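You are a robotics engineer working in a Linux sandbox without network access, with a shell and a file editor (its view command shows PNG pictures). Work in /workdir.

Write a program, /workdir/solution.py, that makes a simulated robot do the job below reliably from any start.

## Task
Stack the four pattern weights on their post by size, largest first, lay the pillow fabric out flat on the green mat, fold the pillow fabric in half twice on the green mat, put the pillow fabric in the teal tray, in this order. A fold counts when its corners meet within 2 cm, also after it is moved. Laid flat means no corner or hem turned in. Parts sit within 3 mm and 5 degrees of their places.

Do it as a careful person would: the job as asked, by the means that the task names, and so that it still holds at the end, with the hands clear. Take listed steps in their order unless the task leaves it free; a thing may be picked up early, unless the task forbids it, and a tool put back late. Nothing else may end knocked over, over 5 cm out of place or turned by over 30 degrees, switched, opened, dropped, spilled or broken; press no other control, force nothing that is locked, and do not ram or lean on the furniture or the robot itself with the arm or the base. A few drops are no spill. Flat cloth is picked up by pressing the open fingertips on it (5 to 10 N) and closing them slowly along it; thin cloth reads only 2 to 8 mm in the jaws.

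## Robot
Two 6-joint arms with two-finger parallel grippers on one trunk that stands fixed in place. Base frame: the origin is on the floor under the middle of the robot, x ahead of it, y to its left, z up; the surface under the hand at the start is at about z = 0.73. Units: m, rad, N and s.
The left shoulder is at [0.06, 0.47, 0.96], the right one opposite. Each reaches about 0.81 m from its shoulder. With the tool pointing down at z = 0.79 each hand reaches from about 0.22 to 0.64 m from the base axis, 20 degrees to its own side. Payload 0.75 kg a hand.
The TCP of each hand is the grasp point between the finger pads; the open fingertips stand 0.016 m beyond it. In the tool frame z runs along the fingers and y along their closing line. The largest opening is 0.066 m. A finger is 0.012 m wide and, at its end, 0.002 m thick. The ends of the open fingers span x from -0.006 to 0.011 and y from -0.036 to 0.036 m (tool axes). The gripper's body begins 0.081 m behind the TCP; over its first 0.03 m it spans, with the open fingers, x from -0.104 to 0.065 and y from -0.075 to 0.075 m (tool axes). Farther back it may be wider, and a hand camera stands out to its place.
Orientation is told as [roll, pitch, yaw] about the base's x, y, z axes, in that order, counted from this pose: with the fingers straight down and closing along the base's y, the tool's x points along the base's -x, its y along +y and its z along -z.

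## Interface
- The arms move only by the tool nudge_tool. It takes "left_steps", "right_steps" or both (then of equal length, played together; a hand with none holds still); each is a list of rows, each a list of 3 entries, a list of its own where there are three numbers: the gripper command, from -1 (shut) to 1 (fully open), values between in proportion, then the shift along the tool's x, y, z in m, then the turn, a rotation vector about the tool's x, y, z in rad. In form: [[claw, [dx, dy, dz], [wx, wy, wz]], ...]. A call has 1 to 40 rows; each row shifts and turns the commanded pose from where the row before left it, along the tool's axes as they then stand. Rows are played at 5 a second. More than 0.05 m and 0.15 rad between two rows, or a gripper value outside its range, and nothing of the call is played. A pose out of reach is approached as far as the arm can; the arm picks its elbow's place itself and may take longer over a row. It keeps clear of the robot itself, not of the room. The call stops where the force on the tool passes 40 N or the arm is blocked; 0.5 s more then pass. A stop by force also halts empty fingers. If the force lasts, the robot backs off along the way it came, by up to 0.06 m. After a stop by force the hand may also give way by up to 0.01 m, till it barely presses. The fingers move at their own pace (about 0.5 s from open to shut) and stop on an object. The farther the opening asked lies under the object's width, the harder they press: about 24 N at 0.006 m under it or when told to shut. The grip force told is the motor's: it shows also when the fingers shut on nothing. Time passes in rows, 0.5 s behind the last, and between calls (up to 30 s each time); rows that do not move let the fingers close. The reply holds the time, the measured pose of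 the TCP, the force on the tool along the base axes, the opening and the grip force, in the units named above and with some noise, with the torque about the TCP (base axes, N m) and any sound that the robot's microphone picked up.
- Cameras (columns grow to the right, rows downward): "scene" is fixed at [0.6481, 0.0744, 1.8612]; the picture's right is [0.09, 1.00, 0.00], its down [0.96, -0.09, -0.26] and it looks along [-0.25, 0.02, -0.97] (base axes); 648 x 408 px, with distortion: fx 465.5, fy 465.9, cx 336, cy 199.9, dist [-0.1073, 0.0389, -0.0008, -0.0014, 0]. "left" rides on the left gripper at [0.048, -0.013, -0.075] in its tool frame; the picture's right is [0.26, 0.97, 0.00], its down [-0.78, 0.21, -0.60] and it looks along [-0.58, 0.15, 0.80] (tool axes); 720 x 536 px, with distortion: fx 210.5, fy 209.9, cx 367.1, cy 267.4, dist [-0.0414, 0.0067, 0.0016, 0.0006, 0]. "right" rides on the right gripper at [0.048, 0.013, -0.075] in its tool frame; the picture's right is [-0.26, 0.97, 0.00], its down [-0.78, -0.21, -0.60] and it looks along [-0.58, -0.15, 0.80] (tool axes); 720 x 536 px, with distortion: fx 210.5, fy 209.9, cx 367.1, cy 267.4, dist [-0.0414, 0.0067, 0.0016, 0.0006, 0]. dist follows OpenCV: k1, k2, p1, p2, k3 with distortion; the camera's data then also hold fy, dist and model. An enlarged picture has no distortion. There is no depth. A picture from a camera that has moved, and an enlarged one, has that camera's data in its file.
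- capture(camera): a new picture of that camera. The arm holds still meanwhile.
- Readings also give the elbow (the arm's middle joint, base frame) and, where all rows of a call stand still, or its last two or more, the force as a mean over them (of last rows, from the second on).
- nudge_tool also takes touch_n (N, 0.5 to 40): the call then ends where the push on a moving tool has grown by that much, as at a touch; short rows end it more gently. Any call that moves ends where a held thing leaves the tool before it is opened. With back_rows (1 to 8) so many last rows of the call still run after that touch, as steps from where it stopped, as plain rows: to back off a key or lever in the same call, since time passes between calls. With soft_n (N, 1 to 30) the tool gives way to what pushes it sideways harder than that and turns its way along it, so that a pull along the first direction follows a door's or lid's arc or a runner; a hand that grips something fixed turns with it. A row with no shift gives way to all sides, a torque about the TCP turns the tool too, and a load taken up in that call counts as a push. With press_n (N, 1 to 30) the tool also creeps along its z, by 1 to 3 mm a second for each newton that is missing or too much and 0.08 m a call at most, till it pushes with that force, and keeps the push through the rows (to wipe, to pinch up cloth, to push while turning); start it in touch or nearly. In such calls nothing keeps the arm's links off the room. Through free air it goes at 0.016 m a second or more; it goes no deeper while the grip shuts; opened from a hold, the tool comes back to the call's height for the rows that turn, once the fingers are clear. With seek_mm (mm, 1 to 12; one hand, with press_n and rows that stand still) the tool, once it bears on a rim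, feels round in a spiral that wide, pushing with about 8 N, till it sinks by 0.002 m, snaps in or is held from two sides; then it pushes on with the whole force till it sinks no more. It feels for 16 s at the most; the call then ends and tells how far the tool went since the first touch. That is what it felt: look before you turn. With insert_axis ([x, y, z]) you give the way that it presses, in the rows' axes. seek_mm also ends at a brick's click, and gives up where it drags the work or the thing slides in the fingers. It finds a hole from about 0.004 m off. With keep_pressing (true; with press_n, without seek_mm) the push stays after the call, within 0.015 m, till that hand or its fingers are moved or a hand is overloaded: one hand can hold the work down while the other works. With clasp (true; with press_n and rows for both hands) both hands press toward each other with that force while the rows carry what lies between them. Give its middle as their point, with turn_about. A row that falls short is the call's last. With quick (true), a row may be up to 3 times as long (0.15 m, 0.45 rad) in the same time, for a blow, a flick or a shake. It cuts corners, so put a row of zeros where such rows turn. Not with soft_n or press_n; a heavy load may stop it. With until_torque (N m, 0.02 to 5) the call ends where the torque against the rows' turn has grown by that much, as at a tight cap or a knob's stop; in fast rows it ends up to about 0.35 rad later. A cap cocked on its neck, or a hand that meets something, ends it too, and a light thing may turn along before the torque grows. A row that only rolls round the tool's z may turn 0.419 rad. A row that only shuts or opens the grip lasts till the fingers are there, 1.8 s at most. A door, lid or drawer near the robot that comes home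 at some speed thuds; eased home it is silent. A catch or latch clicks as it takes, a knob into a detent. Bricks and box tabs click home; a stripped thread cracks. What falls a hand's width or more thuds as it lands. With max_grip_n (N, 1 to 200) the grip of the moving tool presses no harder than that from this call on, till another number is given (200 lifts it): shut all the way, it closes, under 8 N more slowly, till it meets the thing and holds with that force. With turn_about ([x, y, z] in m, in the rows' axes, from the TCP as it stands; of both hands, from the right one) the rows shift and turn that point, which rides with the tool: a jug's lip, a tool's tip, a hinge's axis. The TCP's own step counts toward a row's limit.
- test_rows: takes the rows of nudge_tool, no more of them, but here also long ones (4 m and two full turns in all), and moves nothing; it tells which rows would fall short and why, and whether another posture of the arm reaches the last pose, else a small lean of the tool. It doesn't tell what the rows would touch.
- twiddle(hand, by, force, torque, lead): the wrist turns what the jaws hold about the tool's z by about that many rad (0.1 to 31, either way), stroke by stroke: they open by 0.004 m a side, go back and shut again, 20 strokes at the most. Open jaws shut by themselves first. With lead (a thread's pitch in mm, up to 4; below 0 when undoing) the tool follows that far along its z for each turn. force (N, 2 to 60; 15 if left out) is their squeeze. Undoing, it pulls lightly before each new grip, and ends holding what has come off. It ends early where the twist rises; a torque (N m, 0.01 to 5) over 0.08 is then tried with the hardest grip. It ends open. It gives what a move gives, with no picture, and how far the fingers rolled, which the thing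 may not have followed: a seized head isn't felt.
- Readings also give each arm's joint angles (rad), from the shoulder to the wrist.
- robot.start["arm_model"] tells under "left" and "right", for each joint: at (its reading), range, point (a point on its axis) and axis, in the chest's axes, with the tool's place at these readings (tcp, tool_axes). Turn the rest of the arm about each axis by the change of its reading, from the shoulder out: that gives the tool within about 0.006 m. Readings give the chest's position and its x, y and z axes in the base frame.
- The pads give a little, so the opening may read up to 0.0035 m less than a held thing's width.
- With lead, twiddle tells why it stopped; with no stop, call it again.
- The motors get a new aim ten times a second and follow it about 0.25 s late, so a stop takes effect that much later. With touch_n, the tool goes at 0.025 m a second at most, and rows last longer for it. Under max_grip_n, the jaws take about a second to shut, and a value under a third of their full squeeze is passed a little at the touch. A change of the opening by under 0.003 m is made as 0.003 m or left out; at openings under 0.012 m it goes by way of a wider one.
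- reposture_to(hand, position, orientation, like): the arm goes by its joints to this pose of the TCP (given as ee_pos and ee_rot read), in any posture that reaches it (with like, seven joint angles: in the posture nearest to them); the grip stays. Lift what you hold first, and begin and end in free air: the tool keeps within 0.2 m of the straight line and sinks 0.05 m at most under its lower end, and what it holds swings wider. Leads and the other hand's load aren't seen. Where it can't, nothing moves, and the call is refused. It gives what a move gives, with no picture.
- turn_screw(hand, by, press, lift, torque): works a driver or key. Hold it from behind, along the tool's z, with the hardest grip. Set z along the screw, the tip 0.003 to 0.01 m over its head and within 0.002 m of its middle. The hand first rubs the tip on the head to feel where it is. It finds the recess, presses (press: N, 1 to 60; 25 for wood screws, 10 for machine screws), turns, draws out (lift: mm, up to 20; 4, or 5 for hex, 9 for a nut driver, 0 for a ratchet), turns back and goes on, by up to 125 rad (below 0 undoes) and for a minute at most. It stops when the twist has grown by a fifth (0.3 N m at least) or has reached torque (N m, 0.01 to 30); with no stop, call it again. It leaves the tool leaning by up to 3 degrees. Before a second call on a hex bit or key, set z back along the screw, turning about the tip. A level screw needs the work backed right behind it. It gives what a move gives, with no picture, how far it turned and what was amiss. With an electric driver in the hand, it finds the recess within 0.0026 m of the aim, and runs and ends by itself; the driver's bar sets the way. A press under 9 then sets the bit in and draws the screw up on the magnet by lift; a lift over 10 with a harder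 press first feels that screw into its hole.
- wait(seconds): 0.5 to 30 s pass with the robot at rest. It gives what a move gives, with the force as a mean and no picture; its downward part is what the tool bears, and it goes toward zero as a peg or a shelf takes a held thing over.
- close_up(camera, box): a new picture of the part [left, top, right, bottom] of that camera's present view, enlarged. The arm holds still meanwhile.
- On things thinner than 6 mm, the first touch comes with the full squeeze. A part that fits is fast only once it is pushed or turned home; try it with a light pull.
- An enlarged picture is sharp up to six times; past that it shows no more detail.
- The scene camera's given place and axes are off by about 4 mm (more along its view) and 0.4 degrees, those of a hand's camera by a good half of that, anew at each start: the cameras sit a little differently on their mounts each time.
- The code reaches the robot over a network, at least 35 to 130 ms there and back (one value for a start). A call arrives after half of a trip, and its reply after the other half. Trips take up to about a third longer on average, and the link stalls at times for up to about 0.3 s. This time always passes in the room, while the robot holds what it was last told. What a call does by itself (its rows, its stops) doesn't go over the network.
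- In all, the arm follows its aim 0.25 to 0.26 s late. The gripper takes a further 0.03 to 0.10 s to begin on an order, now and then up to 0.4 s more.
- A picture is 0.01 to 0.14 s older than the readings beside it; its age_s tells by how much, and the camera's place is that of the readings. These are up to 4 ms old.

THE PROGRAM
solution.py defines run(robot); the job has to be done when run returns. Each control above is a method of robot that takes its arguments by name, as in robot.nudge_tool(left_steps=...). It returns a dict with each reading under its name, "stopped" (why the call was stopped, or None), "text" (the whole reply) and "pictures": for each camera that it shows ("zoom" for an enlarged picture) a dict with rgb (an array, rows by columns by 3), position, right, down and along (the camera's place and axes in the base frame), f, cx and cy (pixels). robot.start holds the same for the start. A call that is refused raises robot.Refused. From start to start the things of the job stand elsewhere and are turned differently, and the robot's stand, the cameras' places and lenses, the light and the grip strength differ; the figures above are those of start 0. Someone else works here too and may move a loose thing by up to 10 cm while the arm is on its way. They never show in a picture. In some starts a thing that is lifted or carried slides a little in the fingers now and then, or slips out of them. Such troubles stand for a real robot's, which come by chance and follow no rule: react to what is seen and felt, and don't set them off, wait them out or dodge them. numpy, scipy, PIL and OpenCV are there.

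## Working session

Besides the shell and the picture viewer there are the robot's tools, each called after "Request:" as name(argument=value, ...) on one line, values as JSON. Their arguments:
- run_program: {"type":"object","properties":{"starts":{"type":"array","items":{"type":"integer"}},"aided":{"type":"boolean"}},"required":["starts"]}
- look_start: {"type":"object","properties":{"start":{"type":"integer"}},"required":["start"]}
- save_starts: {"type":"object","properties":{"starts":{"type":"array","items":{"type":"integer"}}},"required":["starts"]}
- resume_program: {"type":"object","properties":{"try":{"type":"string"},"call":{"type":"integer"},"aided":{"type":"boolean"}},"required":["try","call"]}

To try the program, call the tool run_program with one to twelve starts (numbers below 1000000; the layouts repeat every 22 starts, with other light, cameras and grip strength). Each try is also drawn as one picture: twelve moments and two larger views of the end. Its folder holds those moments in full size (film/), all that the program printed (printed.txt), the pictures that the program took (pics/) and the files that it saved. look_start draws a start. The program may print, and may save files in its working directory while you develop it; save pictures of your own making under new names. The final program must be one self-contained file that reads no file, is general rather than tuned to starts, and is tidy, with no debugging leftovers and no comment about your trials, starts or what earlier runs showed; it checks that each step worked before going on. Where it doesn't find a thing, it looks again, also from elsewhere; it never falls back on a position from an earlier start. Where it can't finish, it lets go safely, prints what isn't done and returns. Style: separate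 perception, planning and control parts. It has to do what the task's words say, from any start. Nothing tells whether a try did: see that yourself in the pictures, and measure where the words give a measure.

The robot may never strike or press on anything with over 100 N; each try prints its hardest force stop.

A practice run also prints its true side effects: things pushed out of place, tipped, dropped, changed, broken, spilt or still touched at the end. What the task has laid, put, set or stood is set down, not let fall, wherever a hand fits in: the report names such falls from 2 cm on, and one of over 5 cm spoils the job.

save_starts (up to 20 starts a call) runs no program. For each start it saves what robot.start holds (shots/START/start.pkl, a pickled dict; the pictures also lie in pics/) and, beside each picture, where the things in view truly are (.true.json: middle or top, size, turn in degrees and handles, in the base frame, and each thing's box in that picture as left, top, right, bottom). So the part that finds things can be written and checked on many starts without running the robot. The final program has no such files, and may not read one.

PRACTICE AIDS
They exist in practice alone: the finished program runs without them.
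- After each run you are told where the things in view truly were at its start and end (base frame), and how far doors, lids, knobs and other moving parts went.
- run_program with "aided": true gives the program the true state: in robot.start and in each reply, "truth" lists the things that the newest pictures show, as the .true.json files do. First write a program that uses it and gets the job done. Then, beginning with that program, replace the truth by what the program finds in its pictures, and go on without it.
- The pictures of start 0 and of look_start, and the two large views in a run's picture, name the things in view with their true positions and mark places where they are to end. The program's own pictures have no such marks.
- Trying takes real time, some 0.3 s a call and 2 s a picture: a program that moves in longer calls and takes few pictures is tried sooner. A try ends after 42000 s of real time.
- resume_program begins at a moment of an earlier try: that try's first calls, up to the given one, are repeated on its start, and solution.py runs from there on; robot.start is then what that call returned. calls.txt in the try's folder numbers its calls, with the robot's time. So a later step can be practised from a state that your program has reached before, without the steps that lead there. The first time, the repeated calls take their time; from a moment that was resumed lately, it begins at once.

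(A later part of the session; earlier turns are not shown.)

View /workdir/tmp/a.png

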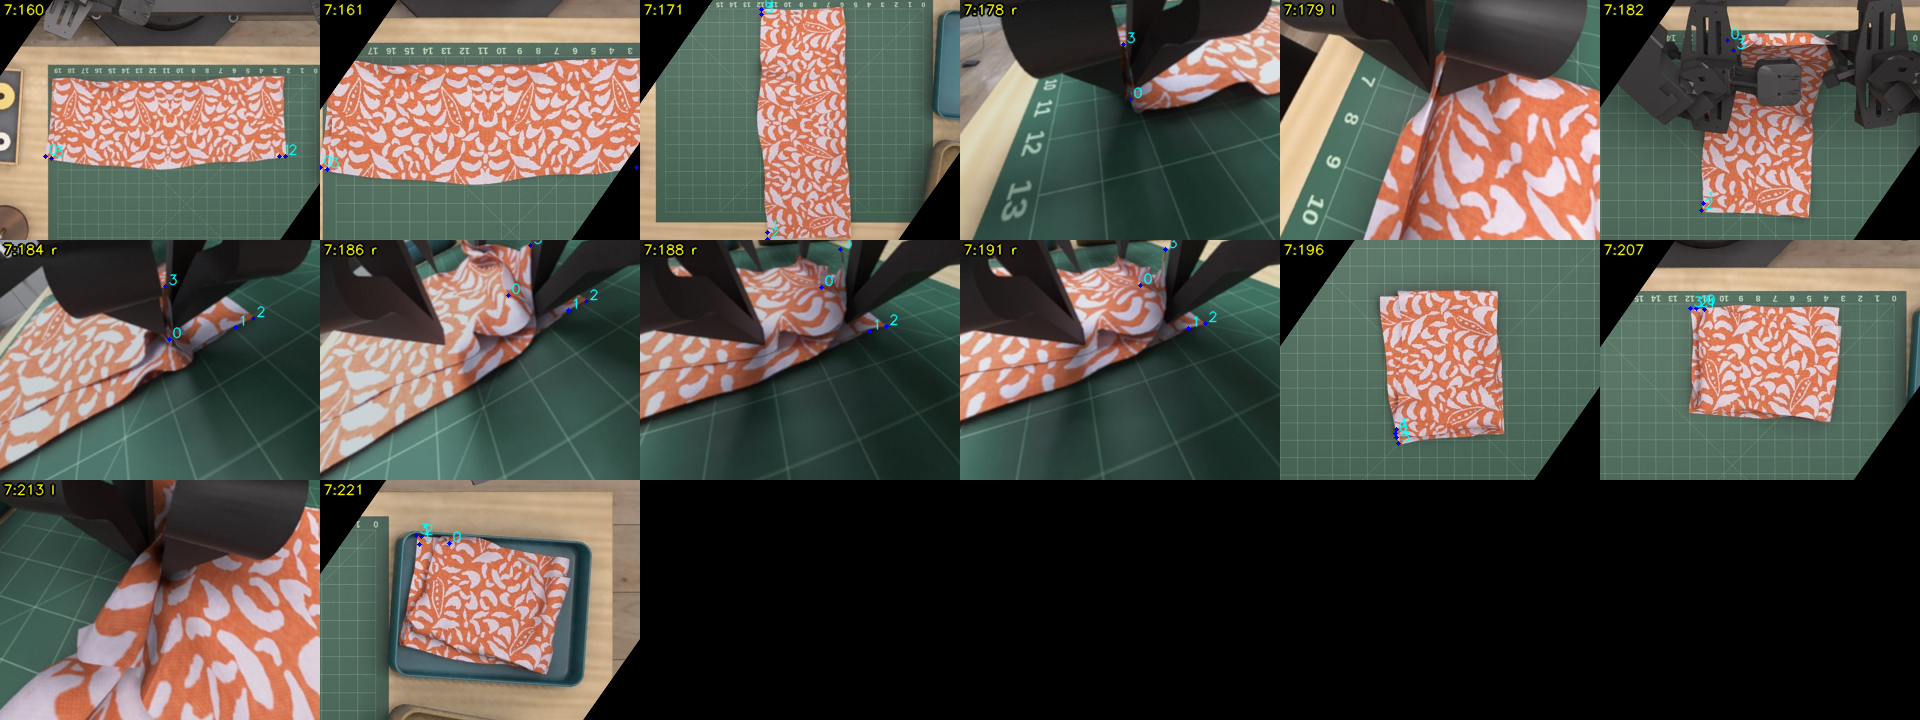

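```bash
cd /workdir && wc -l src/* && cat src/80_fold.py
```

```text
   145 src/00_head.py
   195 src/10_view.py
   119 src/15_things.py
   219 src/20_fabric_view.py
   140 src/30_arm.py
    70 src/35_reach.py
    26 src/38_weight_plan.py
   267 src/40_fabric_plan.py
   177 src/50_rig.py
   143 src/55_hands.py
    62 src/60_calib.py
   140 src/65_weights.py
   251 src/75_fabric.py
   137 src/80_fold.py
  2091 total
def centre_on_crease(rig, grips):
    """Look from just above the grips, and tell them as shifted onto the fabric's middle line."""
    rig.move({hand: raised(grip, 0.02) for hand, grip in grips.items()}, rest=1)
    centred = {}
    for hand, grip in grips.items():
        across = unit(grip.axes[:2, 1])
        centred[hand] = shifted(grip, across * (mirror_line(rig.hand_view(hand), grip.point, across) or 0.0))
    return centred


def take_pleats(rig, grips, pleat, aside, follow=np.zeros(2)):
    """Gather all layers in clean pleats, while the hands follow the closing fingers by some shift; tells the grips.

    Jaws that have not got one let it out, and try a little aside."""
    held, trying = {}, grips
    for way in (1, -2, 1.5, -1, 0):
        if not press_down(rig, trying, pleat.push):
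            raise Mishap("a hand was stopped on its way")
        close_along(rig, trying, follow, FABRIC_GRIP)
        held.update({hand: shifted(grip, follow) for hand, grip in trying.items()})
        rig.move({hand: raised(held[hand], 0.012) for hand in trying}, speed=0.05, rest=2)
        for h in trying: log('PINCHED', h, rig.opening(h)); rig.hand_view(h)  #dev
        trying = {hand: grip for hand, grip in trying.items() if not pleat.thickness[0] < rig.opening(hand) < pleat.thickness[1]}
        if not trying:
            return held
        press_down(rig, {hand: held[hand] for hand in trying})
        close_along(rig, trying, -follow, pleat.width)
        rig.move({hand: raised(grip, 0.03) for hand, grip in trying.items()}, speed=0.1)
        trying = {hand: shifted(grip, way * aside) for hand, grip in trying.items()}
    raise Mishap("the jaws get no clean hold of all layers")


def check_fold(seen, size):
    cg('FOLD'); log('NOTE size', ss(1000 * (np.sort(seen.box.size) - size)), round(seen.area / size.prod(), 3))  #dev
    if np.abs(np.sort(seen.box.size) - size).max() > 0.04:
        raise Mishap("the fabric's corners do not meet")
    return seen


def fold_lengthwise(rig, table, seen):
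    """Lift the flat fabric by its middle line, so that its halves hang together, and trail it down as a strip."""
    grips, ahead = plan_crease_grips(rig.arms, table, seen), seen.box.axes[:, 0]
    if not travel(rig, grips, CREASE_PLEAT.width):
        raise Mishap("a hand was stopped on its way")
    grips = take_pleats(rig, centre_on_crease(rig, grips), CREASE_PLEAT, 0.004 * leftward(ahead))
    for paths in plan_trail(grips, ahead):
        lead(rig, paths, speed=0.12, rest=2)
    unscoop(rig, HANDS, -ahead, 0.03)
    return check_fold(look_afresh(rig, table), STRIP_SIZE)


def turn_strip(rig, table, seen):
    """Turn the strip so that the end at which its lower layer stands out is the near one: that layer
    will go round the outside of the next fold. Tells the silhouette, and on which side it then is open."""
    side = lower_layers_end(rig.scene_view(above(seen.box.grown(-0.03).corners)), seen)
    swivel(rig, plan_strip_turn(rig.arms, table, seen.box, side), STROKING_JAWS)
    two(side)  #dev
    return check_fold(look_afresh(rig, table), STRIP_SIZE), side


def fold_crosswise(rig, table, seen, side):
    """Take the strip's near end, draw the strip within reach by it, and lay it on the far end."""
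    grips, ahead = plan_end_grips(seen, side)
    if not travel(rig, grips, END_PLEAT.width):
        raise Mishap("a hand was stopped on its way")
    relate()  #dev
    grips = take_pleats(rig, grips, END_PLEAT, -0.002 * ahead, END_PLEAT.width / 2 * ahead)
    middle = (grips["left"].point + grips["right"].point)[:2] / 2
    back = max(0.28, table.mat.corners[:, 0].min() - 0.01) - middle[0]
    lead(rig, plan_end_carry(rig.arms, table, grips, middle, ahead, [(0.0, 0.03, 0.3), (back, 0.25, 0.3)]), speed=0.1, rest=2)
    middle, ahead = plan_end_place(look_at_fabric(rig, table), grips, side)

    def lay(stations, **options):
        lead(rig, plan_end_carry(rig.arms, table, grips, middle, ahead, stations), **options)
        shot(rig, side)  #dev

    lay([(-0.18, 0.19, 0.3), (-0.11, 0.14, 0.3), (-0.054, 0.06, 0.3), (-0.049, 0.022, 0.3)], speed=0.08, rest=1)
    # The rear fingers draw back to let the end spring open, then smooth it forward and press its corners down.
    lay([(-0.073, 0.024, 0.3)], speed=0.04, jaws=dict.fromkeys(HANDS, 0.05))
    lay([(-0.045, 0.02, 0.15), (-0.02, 0.014, 0.0), (0.011, 0.011, -0.05)], speed=0.04)
    press_down(rig, {hand: Pose(above(rig.goal(hand).point, 0.005), rig.goal(hand).axes) for hand in HANDS}, 12.0)
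    shot(rig, side)  #dev
    lift_off(rig, HANDS)
    return check_fold(look_afresh(rig, table), PACKET_SIZE)


def turn_packet(rig, table, seen):
    swivel(rig, {"left": plan_packet_turn(rig.arms["left"], table, seen.box)}, FULL_OPENING)
    return check_fold(look_afresh(rig, table), PACKET_SIZE)


def put_in_tray(rig, table, seen):
    """Take the packet by its closed end and draw it over the tray's wall, so that its layers stay lying on each other."""
    grips = {"left": plan_scoop(rig.arms["left"], table, seen)}
    travel(rig, grips, PACKET_PLEAT.width)
    take_pleats(rig, grips, PACKET_PLEAT, -0.004 * seen.box.axes[:, 1])
    survey(rig, table)
    tray = table.vessels["teal tray"].outline
    lead(rig, {"left": plan_tray_entry(tray)}, speed=0.08, rest=1)
    unscoop(rig, ["left"], tray.axes[:, 1], 0.04)
    seen = check_fold(look_afresh(rig, table), PACKET_SIZE)
    log('NOTE in', round(1000 * table.vessels["teal tray"].outline.depth(seen.rim).min()))  #dev
    if table.vessels["teal tray"].outline.depth(seen.rim).min() < -0.01:
        raise Mishap("the packet hangs over the tray's wall")


def put_fabric_away(rig, table, to_do):
    """Spread the fabric, fold it and put it in the tray; after a mishap it is taken up afresh."""
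    tried = []
    for _ in range(FABRIC_ROUNDS):
        try:
            to_do[:] = STEPS[1:]
            seen = spread_out(rig, table, tried)
            log('NOTE FLAT', round(Spy.t), true_slant()); draw(rig)  #dev
            to_do.pop(0)
            seen = fold_crosswise(rig, table, *turn_strip(rig, table, fold_lengthwise(rig, table, seen)))
            to_do.pop(0)
            put_in_tray(rig, table, turn_packet(rig, table, seen))
            if Spy.t < KEEP.get('again', 0): continue  #dev
            return to_do.pop(0)
        except Mishap as mishap:
            log('NOTE MISHAP', mishap)  #dev
            trouble = str(mishap)
            set_down(rig, table)
    raise StepFailed(trouble)


def run(robot):
    rig, to_do = Rig(robot), list(STEPS)
    try:
        table = Table(calibrate(rig))
        park(rig)
        survey(rig, table)
        stack_weights(rig, table)
        put_fabric_away(rig, table, to_do)
    except StepFailed as trouble:
        print(f"Stopped, as {trouble}. Not done: {'; '.join(to_do)}.")
```

```bash
cd /workdir && cat src/40_fabric_plan.py
```

```text
# How far inside the rim the fingertips are set down, how wide they open, and the angle from a tip's
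# middle line to the pleat that they raise.
Bite = namedtuple("Bite", "margin opening slant")
HEAP_BITE = Bite(0.008, 0.05, 0.0)
# Where a hand has a corner, along and across the corner's middle line, and how it is turned from that line.
Grip = namedtuple("Grip", "offset skew")
HANGING_GRIP = Grip(np.array([0.022, 0.0]), 0.0)
# How much fabric the jaws gather, how hard they press on it, and between which openings they then hold
# a clean pleat: a thinner one lacks a layer, and a thicker one is bunched.
Pleat = namedtuple("Pleat", "width push thickness")
CREASE_PLEAT = Pleat(PLEAT_WIDTH, 7.0, (0.0020, 0.004))
END_PLEAT = Pleat(0.054, 8.0, (0.00215, 0.006))
PACKET_PLEAT = Pleat(FULL_OPENING, 14.0, (0.0029, 0.02))
# At the strip's end: how far inside its open and its creased side the hands take it,
# and how far they lean away from each other.
END_INSET = {True: 0.014, False: 0.02}
END_LEAN = {"left": 0.3, "right": 0.45}


def hem_bite(hand, way):
    """The bite that gathers the end of a hem which both hands will hold, and will lay down going ahead (1) or back (-1)."""
    return Bite(0.01, PLEAT_WIDTH, -way * SIDE[hand] * np.pi / 4)


def plan_pinch(arm, table, place, facing, opening, twist, lean=(0, 0)):
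    """The pose that sets both fingertips on the fabric about a place, and what it costs."""
    pose, cost = hand_pose(arm, above(place, table.floor_at(place)), facing, table.obstacles, opening, twist,
                           level=True, inside=table.vessels.get(table.vessel_at(place)), lean=lean)
    return raised(pose, 0.001 + 0.004 * abs(pose.axes[2, 0])), cost


def plan_bite(arm, table, tip, bite, swing=0.0):
    """The pose in which to pinch a tip that will then be turned by some angle, and what it costs."""
    edges = heading(bearing(tip.inward) + np.array([-np.pi / 4, np.pi / 4]))
    outward = bearing(arm.outward(tip.place))
    facing = heading(outward + min((wrapped(bearing(tip.inward) + bite.slant + half - outward) for half in (0, np.pi)),
                                   key=lambda twist: max(1.3 * abs(twist), abs(twist + swing))))
    for freedom in (1.5, 0.2):
        place = tip.place + (bite.margin + bite.opening / 2 * np.abs(edges @ leftward(facing))) @ edges
        pose, cost = plan_pinch(arm, table, place, facing, bite.opening, freedom)
        facing = facing_of(pose)
    return pose, cost


def grip_on(corner, pose):
    return Grip(np.array([corner.inward, leftward(corner.inward)]) @ (pose.point[:2] - corner.place),
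                bearing(facing_of(pose)) - bearing(corner.inward))


def plan_release(arm, table, grip, corner):
    """The pose in which a hand has a held corner in a given place."""
    place = corner.place + grip.offset @ [corner.inward, leftward(corner.inward)]
    return plan_pinch(arm, table, place, heading(bearing(corner.inward) + grip.skew), PLEAT_WIDTH, 0.8)[0]


def plan_scoop(arm, table, seen):
    """The pose with one fingertip on the mat before the packet's closed end, and the other on its four layers."""
    ahead, way = seen.box.axes.T
    return plan_pinch(arm, table, seen.rim_toward(way) + (0.005 - FULL_OPENING / 2) * way, ahead, FULL_OPENING, 0.0)[0]


def plan_tray_entry(tray):
    """The poses through which the hand draws the packet over the tray's nearer end wall and onto its floor.

    The fingers end up leaning, so that they clear the far wall and the held end falls outward."""
    ahead = tray.axes[:, 0]
    return [Pose(above(tray.place((0.0, past - tray.size[1] / 2)), height), turn(lean * np.r_[ahead, 0]) @ hand_axes(ahead))
            for past, height, lean in ((-0.05, 0.075, 0.0), (0.03, 0.07, 0.0), (0.1, 0.035, 0.2), (0.2, 0.025, 0.35), (0.2, 0.013, 0.35))]


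def plan_heap_grip(arms, table, seen, tried):
    """The hand and the place on its rim by which to lift a heap of fabric, away from places tried in vain.

    In a vessel the fingers have most room at the middle of a side."""
    tips, vessel = seen.corners() + seen.tips(), table.vessels.get(table.vessel_at(seen.middle))
    if vessel:
        floor = vessel.outline.grown(-0.012)
        tips = [Tip(floor.place(side * floor.size / 2 + aside * leftward(side)), -floor.axes @ side, np.pi + 3 * abs(aside))
                for side, aside in product(heading(np.arange(4) * np.pi / 2), (-0.035, -0.012, 0.012, 0.035))]

    def cost(option):
        hand, tip = option
        return (0.03 * plan_bite(arms[hand], table, tip, HEAP_BITE)[1] + 0.5 * abs(tip.angle - np.pi / 2)
                + 2 * abs(table.mat.local(tip.place)[1]) + 0.8 * tip.place[0]
                + 0.2 * sum(length(tip.place - place) < 0.015 for place in tried))

    return min(product(HANDS, tips), key=cost)


def crowding(table, spot):
    """By how much the flat fabric on a spot would come too near to what stands around."""
    rim = np.linspace(spot.corners, np.roll(spot.corners, 1, axis=0), 16)
    return max(0.015 - clearance(table.obstacles, above(rim)).min(), 0)


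def plan_spot(table):
    """Where the flat fabric is to lie: on the mat, near the robot, and clear of what stands around."""
    mat, tall = table.mat, [thing for thing in table.obstacles if thing.height > 0.02]

    def cost(spot):
        elbow_room = clearance(tall, above(spot.corners))
        return (30 * crowding(table, spot) + 30 * max(0.015 - mat.depth(spot.corners).min(), 0)
                + 30 * np.sum(np.maximum(0.09 - elbow_room, 0) ** 2) + abs(spot.middle[0] - 0.46) + 3 * spot.yaw ** 2
                + 0.5 * abs(mat.local(spot.middle)[1]))

    return min((Rectangle(mat.place((x, y)), FABRIC_SIZE, mat.yaw + yaw) for x, y, yaw in product(
        np.arange(-0.04, 0.041, 0.01), np.arange(-0.05, 0.051, 0.005), np.arange(-0.2, 0.21, 0.04))), key=cost)


def next_corner(arm, table, seen, bite, held, loosed):
    """The corner that shares a long hem with a held one, once the fabric has been trailed away from the robot
    by that corner and by another point; None if it is hidden. It trails on that point's side."""
    tips = [tip for tip in seen.tips() if tip.angle < 2.1 and tip.place[0] < seen.rim[:, 0].min() + 0.08
            and length(tip.place - held[:2]) > length(tip.place - loosed[:2]) - 0.02
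            and plan_bite(arm, table, tip, bite)[1] < 10]
    return min(tips, key=lambda tip: abs(length(above(tip.place) - held) - HEM_SPAN - 0.03), default=None)


def plan_stretch(seen, line):
    """The strokes, by hand, that draw the fabric taut between a right and a left corner."""
    right, left = (seen.corners()[index] for index in line)
    pull = unit(left.place - right.place) * np.clip(seen.shortfall(line) / 2 + 0.004, 0.005, 0.04)
    return {hand: (corner.place + 0.035 * corner.inward, SIDE[hand] * pull) for hand, corner in zip(HANDS, (left, right))}


def plan_stroke(arm, table, place, shift):
    """The pose in which shut fingertips begin a stroke, and what it costs."""
    floor, inside = table.floor_at(place), table.vessels.get(table.vessel_at(place))
    pose, cost = max((hand_pose(arm, above(end, floor), None, table.obstacles, STROKING_JAWS, 1.5, inside=inside)
                      for end in (place, place + shift)), key=lambda option: option[1])
    return Pose(above(place, floor + 0.002), pose.axes), cost


def plan_rub(arms, table, seen, index):
    """How to roll a turned-in corner open: the hand that rubs outward over it, its shift, and where both hands
    begin, as the other one holds the fabric down; None if they cannot get there."""
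    hand, corner, outward = HANDS[index < 2], seen.corners()[index].place, seen.box.diagonals[index]
    plans = {OTHER[hand]: plan_stroke(arms[OTHER[hand]], table, corner - 0.28 * outward, np.zeros(2)),
             hand: plan_stroke(arms[hand], table, corner - 0.035 * outward, 0.065 * outward)}
    if max(cost for _, cost in plans.values()) < 10:
        return hand, 0.065 * outward, {side: pose for side, (pose, _) in plans.items()}
    return None


def plan_crease_grips(arms, table, seen):
    """The poses that pinch the flat fabric near the middles of its short hems."""
    middles = np.array([corner.place for corner in seen.corners()])[np.array([(2, 3), (0, 1)])].mean(1)
    grips = {}
    for hand, middle in zip(HANDS, middles):
        inward = SIDE[hand] * unit(middles[1] - middles[0])
        end = next(place for place in middle + np.arange(-0.03, 0.2, 0.001)[:, None] * inward if seen.depth(place) > 0)
        grips[hand], cost = plan_pinch(arms[hand], table, end + 0.03 * inward, inward, CREASE_PLEAT.width, 0.0)
        log('cost', cost, grips[hand].point, grips[hand].axes[:, 2])  #dev
        if cost > 10:
            raise Mishap("the crease is out of reach")
    return grips


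def plan_trail(grips, ahead):
    """The poses through which two hands lift the fabric by its crease, and trail it down toward the robot:
    so far that both halves are drawn straight."""
    middle = (grips["left"].point + grips["right"].point) / 2
    stations = [(0.0, 0.17), (0.135, 0.17), (0.12, 0.143), (0.05, 0.123), (0.0, 0.08), (-0.05, 0.02), (-0.12, 0.008)]
    paths = {hand: [] for hand in HANDS}
    for (way, height), (hand, grip) in product(stations, grips.items()):
        place = middle[:2] + way * ahead
        tilt = turn(-np.clip(3 * (place[0] - 0.47), 0, 0.7) * np.r_[leftward(ahead), 0])
        paths[hand].append(Pose(above(place, height) + 0.99 * (grip.point - middle), tilt @ grip.axes))
    return {hand: path[:2] for hand, path in paths.items()}, {hand: path[2:] for hand, path in paths.items()}


def turning_stages(table, lying, goal):
    """The places through which folded fabric is slid and turned to a goal, giving way sideways to what stands around."""
    stages = []
    for share in np.linspace(0, 1, 12):
        stage = Rectangle((1 - share) * lying.middle + share * goal.middle, lying.size, (1 - share) * lying.yaw + share * goal.yaw)
        room = min(share, 1 - share) * 0.2
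        stages.append(min((stage._replace(middle=stage.middle + [0, aside]) for aside in np.linspace(-room, room, 21)),
                          key=lambda option: 30 * crowding(table, option) + length(option.middle - stage.middle)))
    return stages


def plan_strip_turn(arms, table, lying, side):
    """The poses through which shut fingertips turn the strip, till the end that lay on one side points at the robot."""
    goal = Rectangle(np.array([0.492, 0.005 + table.mat.middle[1] / 4]), None, SIDE[side] * 1.59)
    paths = {hand: [] for hand in HANDS}
    for stage, hand in product(turning_stages(table, lying, goal), HANDS):
        place = stage.place((0.0, SIDE[hand] * (0.13 if hand == side else 0.095)))
        facing = heading(stage.yaw - goal.yaw / 2 - 0.75 * SIDE[hand])
        pose, _ = hand_pose(arms[hand], above(place, 0.002), facing, table.obstacles, STROKING_JAWS, lean=0.3 * arms[hand].outward(place))
        paths[hand].append(raised(pose, 0.005 * length(pose.axes[2, :2])))
    return paths


def plan_end_grips(seen, side):
    """The poses with one fingertip on the mat before the strip's near end and the other on both its layers,
    and the way along the strip. Its open side is given."""
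    corners = seen.hem(-1)
    across = unit(corners["left"].place - corners["right"].place)
    ahead, grips = -leftward(across), {}
    for hand, corner in corners.items():
        inward = -SIDE[hand] * across
        place = corner.place + END_INSET[hand == side] * inward
        edge = (seen.nearest(place + 0.004 * inward - 0.005 * ahead) - place) @ ahead
        grips[hand] = Pose(above(place + (edge + END_PLEAT.width / 2 - 0.006) * ahead, 0.0045),
                           turn(-0.05 * np.r_[across, 0]) @ hand_axes(across, END_LEAN[hand], inward))
    return grips, ahead


def plan_end_carry(arms, table, grips, middle, ahead, stations):
    """The poses through which both hands carry the strip's end. A station tells how far the end goes ahead of
    a place, how high it is, and how far the fingers point back, so that the end will fall forward."""
    across, half = leftward(ahead), 0.495 * length(grips["left"].point - grips["right"].point)
    paths = {hand: [] for hand in HANDS}
    for (way, height, tilt), hand in product(stations, HANDS):
        point = above(middle + way * ahead + SIDE[hand] * half * across, height)
        options = [Pose(point, turn(back * np.r_[across, 0]) @ hand_axes(across, END_LEAN[hand] + more, -SIDE[hand] * across))
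                   for back in np.arange(tilt, -0.31, -0.05) for more in (0.0, 0.07, 0.14)]
        paths[hand].append(next((pose for pose in options if arms[hand].overreach(*pose) < -0.004), options[-1]))
    return paths


def plan_end_place(lower, grips, side):
    """From the strip's far half: the middle of the place where its other end belongs, and the way along it."""
    corners = {hand: lower.tip_toward(np.array([1.0, SIDE[hand]])).place for hand in HANDS}
    across = unit(corners["left"] - corners["right"])
    half = 0.495 * length(grips["left"].point - grips["right"].point)
    return corners[side] - SIDE[side] * (END_INSET[True] + half) * across, -leftward(across)


def plan_packet_turn(arm, table, lying):
    """The poses through which the left hand's open fingertips turn the packet, till it lies before the tray
    with its closed end toward that."""
    tray, mat = table.vessels["teal tray"].outline, table.mat
    place = mat.place(np.clip(mat.local(tray.place((0.0, -0.34))), (-0.115, -0.13), (0.05, 0.13)))
    return [plan_pinch(arm, table, stage.middle, heading(stage.yaw - 0.2), FULL_OPENING, 0.0)[0]
            for stage in turning_stages(table, lying, Rectangle(place, None, tray.yaw - np.pi / 2))]


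def held_across(spot, ahead, span, height):
    """Both hands' points when they hold an edge across a spot, some way ahead of its middle."""
    return {hand: above(spot.place((ahead, SIDE[hand] * span / 2)), height) for hand in HANDS}


def landing(drop, height):
    """For fabric that hangs down by a drop: how far short of its place and how high the held edge
    goes on the way down, so that the rest trails out behind it."""
    return [(drop + 0.05, drop + 0.04), (drop + 0.05, drop + 0.015), (0.78 * drop, 0.78 * drop),
            (0.03, 0.02 + height), (0.0, height)]


def plan_carry(arms, table, facings, stations):
    """Each holding hand's poses through stations, which tell the fingertips' points by hand.

    Two hands that hold the fabric up lean away from each other, so that they keep clear of it."""
    paths = {hand: [] for hand in stations[0]}
    for station in stations:
        middle = np.mean(list(station.values()), axis=0)
        for hand, point in station.items():
            lean = unit((middle - point)[:2]) * max(point[2] - TABLE_Z, 1.2 - 7 * length((middle - point)[:2]))
            outward = bearing(arms[hand].outward(point))
            facing = heading(outward + np.clip(wrapped(bearing(facings[hand]) - outward), -2.4, 2.4))
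            paths[hand].append(hand_pose(arms[hand], point, facing, table.obstacles, 0.03, 0.3, lean=lean,
                                         inside=table.vessels.get(table.vessel_at(point)))[0])
    return paths
```

```bash
cd /workdir && cat src/55_hands.py src/75_fabric.py
```

```text
def travel(rig, poses, opening=None, rest=0):
    """Go over everything on the table to above the given poses."""
    paths = {}
    for hand, pose in poses.items():
        paths[hand] = [end if end.point[2] > TABLE_Z + TRAVEL_HEIGHT else Pose(above(end.point, TRAVEL_HEIGHT), end.axes)
                       for end in (rig.goal(hand), pose)]
    return rig.move(paths, speed=0.23, jaws=None if opening is None else dict.fromkeys(poses, opening), rest=rest)


def lead(rig, paths, **options):
    """Move hands that have the fabric; a stop on the way is a mishap."""
    if not rig.move(paths, **options):
        raise Mishap("a hand was stopped on its way")


def carry(rig, table, facings, stations, speed=0.2, rest=0):
    """Lead the hands that hold the fabric through stations."""
    lead(rig, plan_carry(rig.arms, table, facings, stations), speed=speed, rest=rest)


def press_down(rig, poses, push=PINCH_PUSH):
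    """Set the fingertips of one or both hands down with a push; False if they are stopped on the way."""
    if max(rig.goal(hand).point[2] - pose.point[2] for hand, pose in poses.items()) > 0.025:
        rig.move({hand: raised(pose, 0.012) for hand, pose in poses.items()})
    touches = {hand: shifted(pose, rig.miss(hand)[:2]) for hand, pose in poses.items()}
    for again in range(4):
        aims = {hand: [touch, rig.arms[hand].pressing(touch, rig.aim[hand], push)][bool(again):] for hand, touch in touches.items()}
        if not rig.move(aims, speed=0.06):
            return False
        where(rig, *aims)  #dev
        errors = {hand: rig.tip(hand).point[2] - touch.point[2] for hand, touch in touches.items()}
        touches = {hand: raised(touches[hand], error) for hand, error in errors.items() if abs(error) > 0.0015}
        if not touches:
            break
    return True


def sweep(rig, ends, opening):
    """Draw fingertips that bear on the fabric along the table to their ends."""
    for _ in range(2):
        rig.move({hand: shifted(rig.goal(hand), end - rig.tip(hand).point[:2]) for hand, end in ends.items()},
                 speed=0.04, jaws=dict.fromkeys(ends, opening))
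        where(rig)  #dev
    [rig.hand_view(h) for h in ends if KEEP.get('peek')]  #dev


def close_along(rig, hands, shift, opening):
    """Open or shut the jaws slowly, while the hands go along the table by some shift."""
    rig.move({hand: [shifted(rig.goal(hand), share * shift) for share in np.linspace(0, 1, 9)[1:]] for hand in hands},
             jaws=dict.fromkeys(hands, opening))


def lift_off(rig, hands):
    rig.move({hand: Pose(rig.tip(hand).point + 0.07 * UP, rig.goal(hand).axes) for hand in hands}, speed=0.15)


def gather(rig, hand, pose):
    """Take hold of the uppermost fold of a heap: a bunch of folds would tangle in the jaws."""
    for height in np.arange(0.031, 0.0, -0.008):
        rig.set_jaws({hand: HEAP_BITE.opening})
        rig.move({hand: raised(pose, height)}, speed=0.12)
        where(rig, hand); rig.hand_view(hand)  #dev
        rig.set_jaws({hand: AIR_GRIP}, rows=4)
        log('PINCHED', hand, rig.opening(hand))  #dev
        if rig.opening(hand) > 0.0015:
            break
    rig.move({hand: raised(pose, height + 0.03)}, speed=0.1)
    rig.hand_view(hand)  #dev


def pinch(rig, hand, pose):
    """Gather a pleat of the uppermost layer between the fingertips; tells where they were set down."""
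    press_down(rig, {hand: pose})
    grip = rig.tip(hand)
    rig.set_jaws({hand: FABRIC_GRIP})
    rig.move({hand: raised(pose, 0.035)}, speed=0.1)
    log('PINCHED', hand, rig.opening(hand)); rig.hand_view(hand)  #dev
    return grip


def let_go(rig, hands, opening):
    """Open the jaws and draw the fingers straight up."""
    rig.set_jaws(dict.fromkeys(hands, opening))
    lift_off(rig, hands)


def unpinch(rig, table, grips, corners):
    """Set the held corners of a hem down in their places.

    The hands come down toward each other, so that the loose ends trail out behind them and are not
    turned under. The opening fingers then draw the pleats out flat."""
    across = unit(corners["left"].place - corners["right"].place)
    ends = {hand: plan_release(rig.arms[hand], table, grips[hand], corners[hand]) for hand in HANDS}
    rig.move({hand: raised(shifted(end, -0.008 * SIDE[hand] * across), 0.02) for hand, end in ends.items()}, speed=0.12)
    pleats = {hand: end for hand, end in ends.items() if grips[hand] is not HANGING_GRIP}
    press_down(rig, {hand: shifted(end, -0.034 * SIDE[hand] * across) for hand, end in pleats.items()})
    for hand, end in pleats.items():
        sweep(rig, {hand: end.point[:2] + 0.003 * SIDE[hand] * across}, PLEAT_WIDTH)
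    lift_off(rig, pleats)
    for hand in set(ends) - set(pleats):
        rig.move({hand: raised(ends[hand], 0.004)}, speed=0.1)
        let_go(rig, [hand], FULL_OPENING)


def unscoop(rig, hands, outward, opening):
    """Let go of a crease by drawing the outer fingers away, so that it falls outward."""
    poses = {hand: rig.goal(hand) for hand in hands}
    rig.move({hand: Pose(point + np.copysign(opening / 2, axes[:2, 1] @ outward) * axes[:, 1], axes)
              for hand, (point, axes) in poses.items()}, 0.04, dict.fromkeys(hands, opening))
    lift_off(rig, hands)


def swivel(rig, paths, opening):
    """Turn folded fabric on the mat under the fingertips."""
    starts = {hand: path[0] for hand, path in paths.items()}
    if not (travel(rig, starts, opening) and press_down(rig, starts, 7.5)):
        raise Mishap("a hand was stopped on its way")
    rig.move({hand: [Pose(pose.point + rig.goal(hand).point - path[0].point, pose.axes) for pose in path[1:]]
              for hand, path in paths.items()}, speed=0.06)
    where(rig)  #dev
    lift_off(rig, paths)
    rig.move({hand: shifted(rig.goal(hand), -0.08 * rig.arms[hand].outward(path[-1].point)) for hand, path in paths.items()})


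def rub(rig, hand, shift, starts):
    """Hold the fabric down with one hand, and let the other one's fingertips slide lightly over it."""
    if travel(rig, starts, STROKING_JAWS):
        press_down(rig, {OTHER[hand]: starts[OTHER[hand]]}, 11.0)
        press_down(rig, {hand: starts[hand]}, 1.5)
        rig.move({hand: shifted(rig.goal(hand), shift)}, speed=0.04)
        lift_off(rig, HANDS)


def stroke(rig, table, strokes, push=PINCH_PUSH):
    """Shift the fabric under the fingertips of one or both hands; a stroke tells a place and a shift."""
    plans = {hand: plan_stroke(rig.arms[hand], table, *path) for hand, path in strokes.items()}
    poses = {hand: pose for hand, (pose, _) in plans.items()}
    if max(cost for _, cost in plans.values()) < 10 and travel(rig, poses, STROKING_JAWS):
        press_down(rig, poses, push)
        sweep(rig, {hand: rig.tip(hand).point[:2] + shift for hand, (_, shift) in strokes.items()}, STROKING_JAWS)
        lift_off(rig, strokes)


def look_at_fabric(rig, table):
    """The fabric's silhouette, from an enlarged picture of wherever it lies."""
    for _ in range(3):
        extent = fabric_extent(rig.scene_view())
        if extent is not None:
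            top = TopView(rig.scene_view(above(extent.grown(0.05).corners)), extent.middle,
                          length(extent.size) / 2 + 0.05, 0.001, table.floor_at(extent.middle) + 0.003)
            for patch in fabric_patches(top):
                fab(); log('   seen', round(top.area(patch), 4), Silhouette(top, patch).box)  #dev
                return Silhouette(top, patch)
    raise Mishap("the fabric is not to be seen")


def look_afresh(rig, table):
    """Take the hands out of the way and see how everything stands; tells the fabric's silhouette."""
    park(rig)
    survey(rig, table)
    return look_at_fabric(rig, table)


def take_tip(rig, table, hand, tip, bite, later):
    """Pinch a tip of the fabric after a close look at it; its middle line is to run in another direction later.

    Tells the grip."""
    arm, swing = rig.arms[hand], wrapped(bearing(later) - bearing(tip.inward))
    pose, cost = plan_bite(arm, table, tip, bite, swing)
    if cost > 10:
        raise Mishap("a tip of the fabric is out of reach")
    if not travel(rig, {hand: pose}, bite.opening):
        raise Mishap("a hand was stopped on its way")
    if table.vessel_at(tip.place) == "basket":
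        return gather(rig, hand, pose)
    tip = tip_near(rig.hand_view(hand), tip)
    closer, cost = plan_bite(arm, table, tip, bite, swing)
    log('closer', (1000 * (closer.point - pose.point)).round(), round(cost, 2))  #dev
    return grip_on(tip, pinch(rig, hand, closer if cost < 10 else pose))


def span_of(rig):
    return float(length(rig.goal("left").point - rig.goal("right").point))


def hang_from(rig, hand, place):
    """Lift the fabric clear of everything by one hand, and bring it over a place."""
    arm, start = rig.arms[hand], rig.goal(hand)
    rig.move({hand: [reaching(arm, np.maximum(start.point, above(start.point, 0.15)), facing_of(start)),
                     reaching(arm, above(arm.within(start.point, 0.58), 0.56)),
                     reaching(arm, above(arm.within(place, 0.7), 0.55))]}, speed=0.24, rest=2)


def trail(rig, hand, stations):
    """Trail the fabric from the other hand's side across the mat; stations tell the way gone and the height."""
    hang_from(rig, hand, np.array([0.42, -0.15 * SIDE[hand]]))
    first = rig.goal(hand).point[:2]
    rig.move({hand: [reaching(rig.arms[hand], above(first + (0.0, SIDE[hand] * way), height)) for way, height in stations]})


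def set_down(rig, table):
    """Lay whatever fabric the hands hold on the mat, and let go of it."""
    hands = [hand for hand in HANDS if rig.jaws[hand] <= FABRIC_GRIP]
    if len(hands) == 2:
        stations = [held_across(table.mat, -0.05, np.clip(span_of(rig), 0.22, 0.34), height) for height in (0.2, 0.02)]
        rig.move(plan_carry(rig.arms, table, {hand: facing_of(rig.goal(hand)) for hand in HANDS}, stations))
    elif hands:
        park(rig, [OTHER[hands[0]]])
        trail(rig, hands[0], [(0.0, 0.42), (0.3, 0.1), (0.32, 0.02)])
    if hands:
        let_go(rig, hands, 0.05)


def hold_out(rig, table, spot, grips, way, stations):
    """Carry the held edge of the fabric through stations, as it is to be laid down going ahead (1) or back (-1)."""
    ahead, across = spot.axes.T
    facings = {hand: heading(bearing(-way * ahead - SIDE[hand] * across) + grips[hand].skew) for hand in HANDS}
    carry(rig, table, facings, [held_across(spot, *station) for station in stations], 0.15, rest=2)
    fab()  #dev


def sight_hanging_tip(rig, hand, twist):
    """Turn the hanging fabric, bring its lowest tip to the height of a level hand, and find it; None if it is gone."""
    arm, holder = rig.arms[hand], rig.arms[OTHER[hand]]
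    top = rig.goal(OTHER[hand]).point
    region = Rectangle(top[:2], np.full(2, 0.22), bearing(arm.outward(top)))
    rig.move({hand: side_pose(arm, above(top, 0.28), 0.2)}, jaws={hand: FULL_OPENING})
    tip = hanging_tip([rig.hand_view(hand)], region._replace(size=region.size * [0, 1]), (0.01, 0.42))
    if tip is None:
        return None
    rise = min(TABLE_Z + 0.15 - tip.point[2], TABLE_Z + 0.63 - top[2])
    height = tip.point[2] + rise - TABLE_Z
    facing = heading(bearing(holder.outward(top)) + twist)
    rig.move({OTHER[hand]: reaching(holder, top + rise * UP, facing)}, rest=2)
    views = []
    for aside in (-0.13, 0.22, 0.03):
        rig.move({hand: side_pose(arm, above(top, height + 0.05), 0.15, SIDE[hand] * aside)}, rest=1)
        views.append(rig.hand_view(hand, np.concatenate([above(region.grown(-0.03).corners, height + way)
                                                         for way in (-0.05, 0.04)])))
    return hanging_tip(views, region, (max(height - 0.06, 0.08), height + 0.05))


def take_hanging_corner(rig, hand):
    """Take the lowest corner of the fabric that hangs from the other hand, once it is turned edgeways
    to the jaws. Tells the way from grip to grip."""
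    arm, holder, twist = rig.arms[hand], OTHER[hand], 0.0
    clear = side_pose(arm, above(rig.goal(holder).point, 0.28), 0.2)
    rig.swing(hand, clear)
    for tolerance in (0.55, 0.55, 0.7, 0.9, 1.6, 1.6):
        tip = sight_hanging_tip(rig, hand, twist)
        log('NOTE tip', tip_error(rig, hand, tip and tip.point))  #dev
        if tip is None:
            break
        askew = wrapped(2 * (tip.plane - bearing(arm.outward(tip.point)))) / 2
        log('NOTE', round(np.degrees(askew)))  #dev
        twist = wrapped(2 * (twist - askew)) / 2 if abs(twist - askew) > 2.2 else twist - askew
        if abs(askew) > tolerance:
            continue
        grip = tip.point + HANGING_GRIP.offset[0] * UP
        rig.move({hand: [side_pose(arm, grip, back) for back in (0.09, 0.03)]})
        rig.hand_view(hand)  #dev
        rig.steer(hand, side_pose(arm, grip, -0.016))
        rig.set_jaws({hand: AIR_GRIP}, rows=3)
        log('PINCHED', hand, rig.opening(hand))  #dev
        if rig.opening(hand) > AIR_GRIP + 0.0003:
            chord, grip = span_of(rig), grip + 0.05 * UP
            aslant = grip + (chord - 0.04) * unit([0, SIDE[holder], 1])
            rig.move({hand: side_pose(arm, grip), holder: reaching(rig.arms[holder], aslant, facing_of(rig.goal(holder)))})
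            rig.swing(hand, side_pose(arm, grip + 0.02 * UP, lean=0.4))
            return chord
        rig.set_jaws({hand: FULL_OPENING})
        rig.move({hand: side_pose(arm, grip, 0.12)})
    rig.swing(hand, side_pose(arm, clear.point, lean=0.3))
    raise Mishap("no corner of the fabric hangs free")


def trail_next_corner(rig, table, spot, hand, chord):
    """Trail the fabric away from the robot, and let go with the hand that has no corner.

    Tells the corner for that hand to take, or None."""
    keeper, span = OTHER[hand], np.clip(chord - 0.012, 0.24, 0.44)
    grips = {keeper: HANGING_GRIP, hand: Grip(None, bearing(facing_of(rig.goal(hand))) + SIDE[hand] * np.pi / 2)}
    lane = Rectangle(np.array([0.3, spot.middle[1] / 2]), None, 0.0)
    hold_out(rig, table, lane, grips, 0, [(0.12, span - 0.01, 0.4), (0.0, span, 0.4)])
    hold_out(rig, table, lane, grips, 0, [(0.0, span, 0.37), (0.31, span, 0.09)])
    loosed = above(rig.goal(hand).point, 0.04)
    carry(rig, table, {hand: facing_of(rig.goal(hand))}, [{hand: loosed}])
    let_go(rig, [hand], 0.04)
    park(rig, [hand])
    return next_corner(rig.arms[hand], table, look_at_fabric(rig, table), hem_bite(hand, -1), rig.goal(keeper).point, loosed)


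def unfurl(rig, table, spot, hand):
    """Open out the fabric that a hand holds by any point. The other hand takes the corner that hangs lowest,
    and the first one then takes the next corner. Till that gives them a long hem, they go on by turns."""
    for _ in range(4):
        if Spy.t > KEEP.get('limit', 1e9): raise StepFailed('time')  #dev
        hang_from(rig, hand, np.array([0.44, 0.03 * SIDE[hand]]))
        corner = trail_next_corner(rig, table, spot, hand, take_hanging_corner(rig, OTHER[hand]))
        if corner is None:
            log('NOTE no corner', held_corners(rig))  #dev
            hand = OTHER[hand]
            continue
        log('NOTE', held_corners(rig), which_corner(corner))  #dev
        grip = take_tip(rig, table, hand, corner, hem_bite(hand, -1), np.array([1.0, -SIDE[hand]]))
        seen = lay_out(rig, table, spot, {hand: grip, OTHER[hand]: HANGING_GRIP}, -1, HEM_SPAN + 0.015)
        if seen.is_spread():
            return
        if seen.depth(rig.goal(hand).point) < -0.09:
            hand = OTHER[hand]
        let_go(rig, [OTHER[hand]], 0.04)
        park(rig, [OTHER[hand]])
    raise Mishap("the fabric shows no long hem")


def trail_out(rig, table, spot, grips, way, stations):
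    """Hang the fabric up by the long hem in the hands and lower it through stations."""
    carry(rig, table, {hand: facing_of(rig.goal(hand)) for hand in HANDS},
          [{hand: above(rig.goal(hand).point, 0.14) for hand in HANDS}])
    hold_out(rig, table, spot, grips, way, [(0.0, stations[0][1] - 0.005, 0.38), stations[0]])
    hold_out(rig, table, spot, grips, way, stations[1:])


def lay_out(rig, table, spot, grips, way, span=HEM_SPAN):
    """Lay the fabric on its spot by the long hem in the hands, going ahead (1) or back (-1), and let go
    if it has spread. Tells its silhouette before that."""
    trail_out(rig, table, spot, grips, way, [(way * (0.14 - short), span, height) for short, height in landing(0.3, 0.024)])
    seen = look_at_fabric(rig, table)
    log('NOTE dis', round(1000 * seen.disorder(-way)), *map(which_corner, seen.hem(-way).values()))  #dev
    if seen.is_spread():
        unpinch(rig, table, grips, hem_corners(*spot.corners[list(Silhouette.HEMS[way])], way))
    return seen


def take_hem(rig, table, spot, seen, way):
    """Take the far (1) or the near (-1) hem by both its ends; tells the grips."""
    ahead, across = spot.axes.T
    grips = {}
    for hand, corner in seen.hem(way).items():
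        grips[hand] = take_tip(rig, table, hand, corner, hem_bite(hand, way), -way * ahead - SIDE[hand] * across)
        if len(grips) == 1:
            rig.move({hand: shifted(rig.goal(hand), -0.03 * SIDE[hand] * across)})
    log('grips', grips)  #dev
    return grips


def smooth(rig, table, seen):
    """Stretch slack lines and rub turned-in corners open, each once at most; tells the fabric's silhouette."""
    done = []
    while seen.is_spread():
        gaps(); log('NOTE', ''.join('xo'[int(o)] for o in seen.open_corners()), round(1000 * seen.deepest_dent()), round(1000 * table.mat.depth(seen.rim).min()))  #dev
        opened = seen.open_corners()
        slack = [line for line in (*seen.HEMS.values(), *seen.DIAGONALS)
                 if line not in done and seen.shortfall(line) > 0.012 and opened[list(line)].all()]
        tucked = [index for index in range(4) if index not in done and not opened[index]]
        if seen.worst_shortfall() > 0.04 or opened.sum() < 2:
            break
        if tucked:
            done.append(tucked[0])
            plan = plan_rub(rig.arms, table, seen, tucked[0])
            log('NOTE rub', tucked[0], plan is not None)  #dev
            if plan:
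                rub(rig, *plan)
        elif slack and opened.all():
            done.append(max(slack, key=seen.shortfall))
            log('NOTE stretch', *done[-1])  #dev
            stroke(rig, table, plan_stretch(seen, done[-1]))
        else:
            break
        seen = look_afresh(rig, table)
    return seen


def spread_out(rig, table, tried):
    """Get the fabric to lie flat on the mat, from whatever state it is in; tells its silhouette."""
    way = 1
    for _ in range(8):
        seen, spot = smooth(rig, table, look_afresh(rig, table)), plan_spot(table)
        if table.mat.depth(seen.rim).min() > -0.003 and seen.is_flat():
            return seen
        if Spy.t > KEEP.get('limit', 1e9): raise StepFailed('time')  #dev
        if seen.is_spread():
            way = min((-1, 1), key=lambda option: seen.disorder(option) + 0.005 * (option == way))
            log('NOTE relay', way)  #dev
            if not lay_out(rig, table, spot, take_hem(rig, table, spot, seen, way), way).is_spread():
                raise Mishap("a corner has slipped out")
        else:
            hand, tip = plan_heap_grip(rig.arms, table, seen, tried)
            tried.append(tip.place)
            take_tip(rig, table, hand, tip, HEAP_BITE, tip.inward)
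            unfurl(rig, table, spot, hand)
    raise Mishap("the fabric does not lie flat")
```

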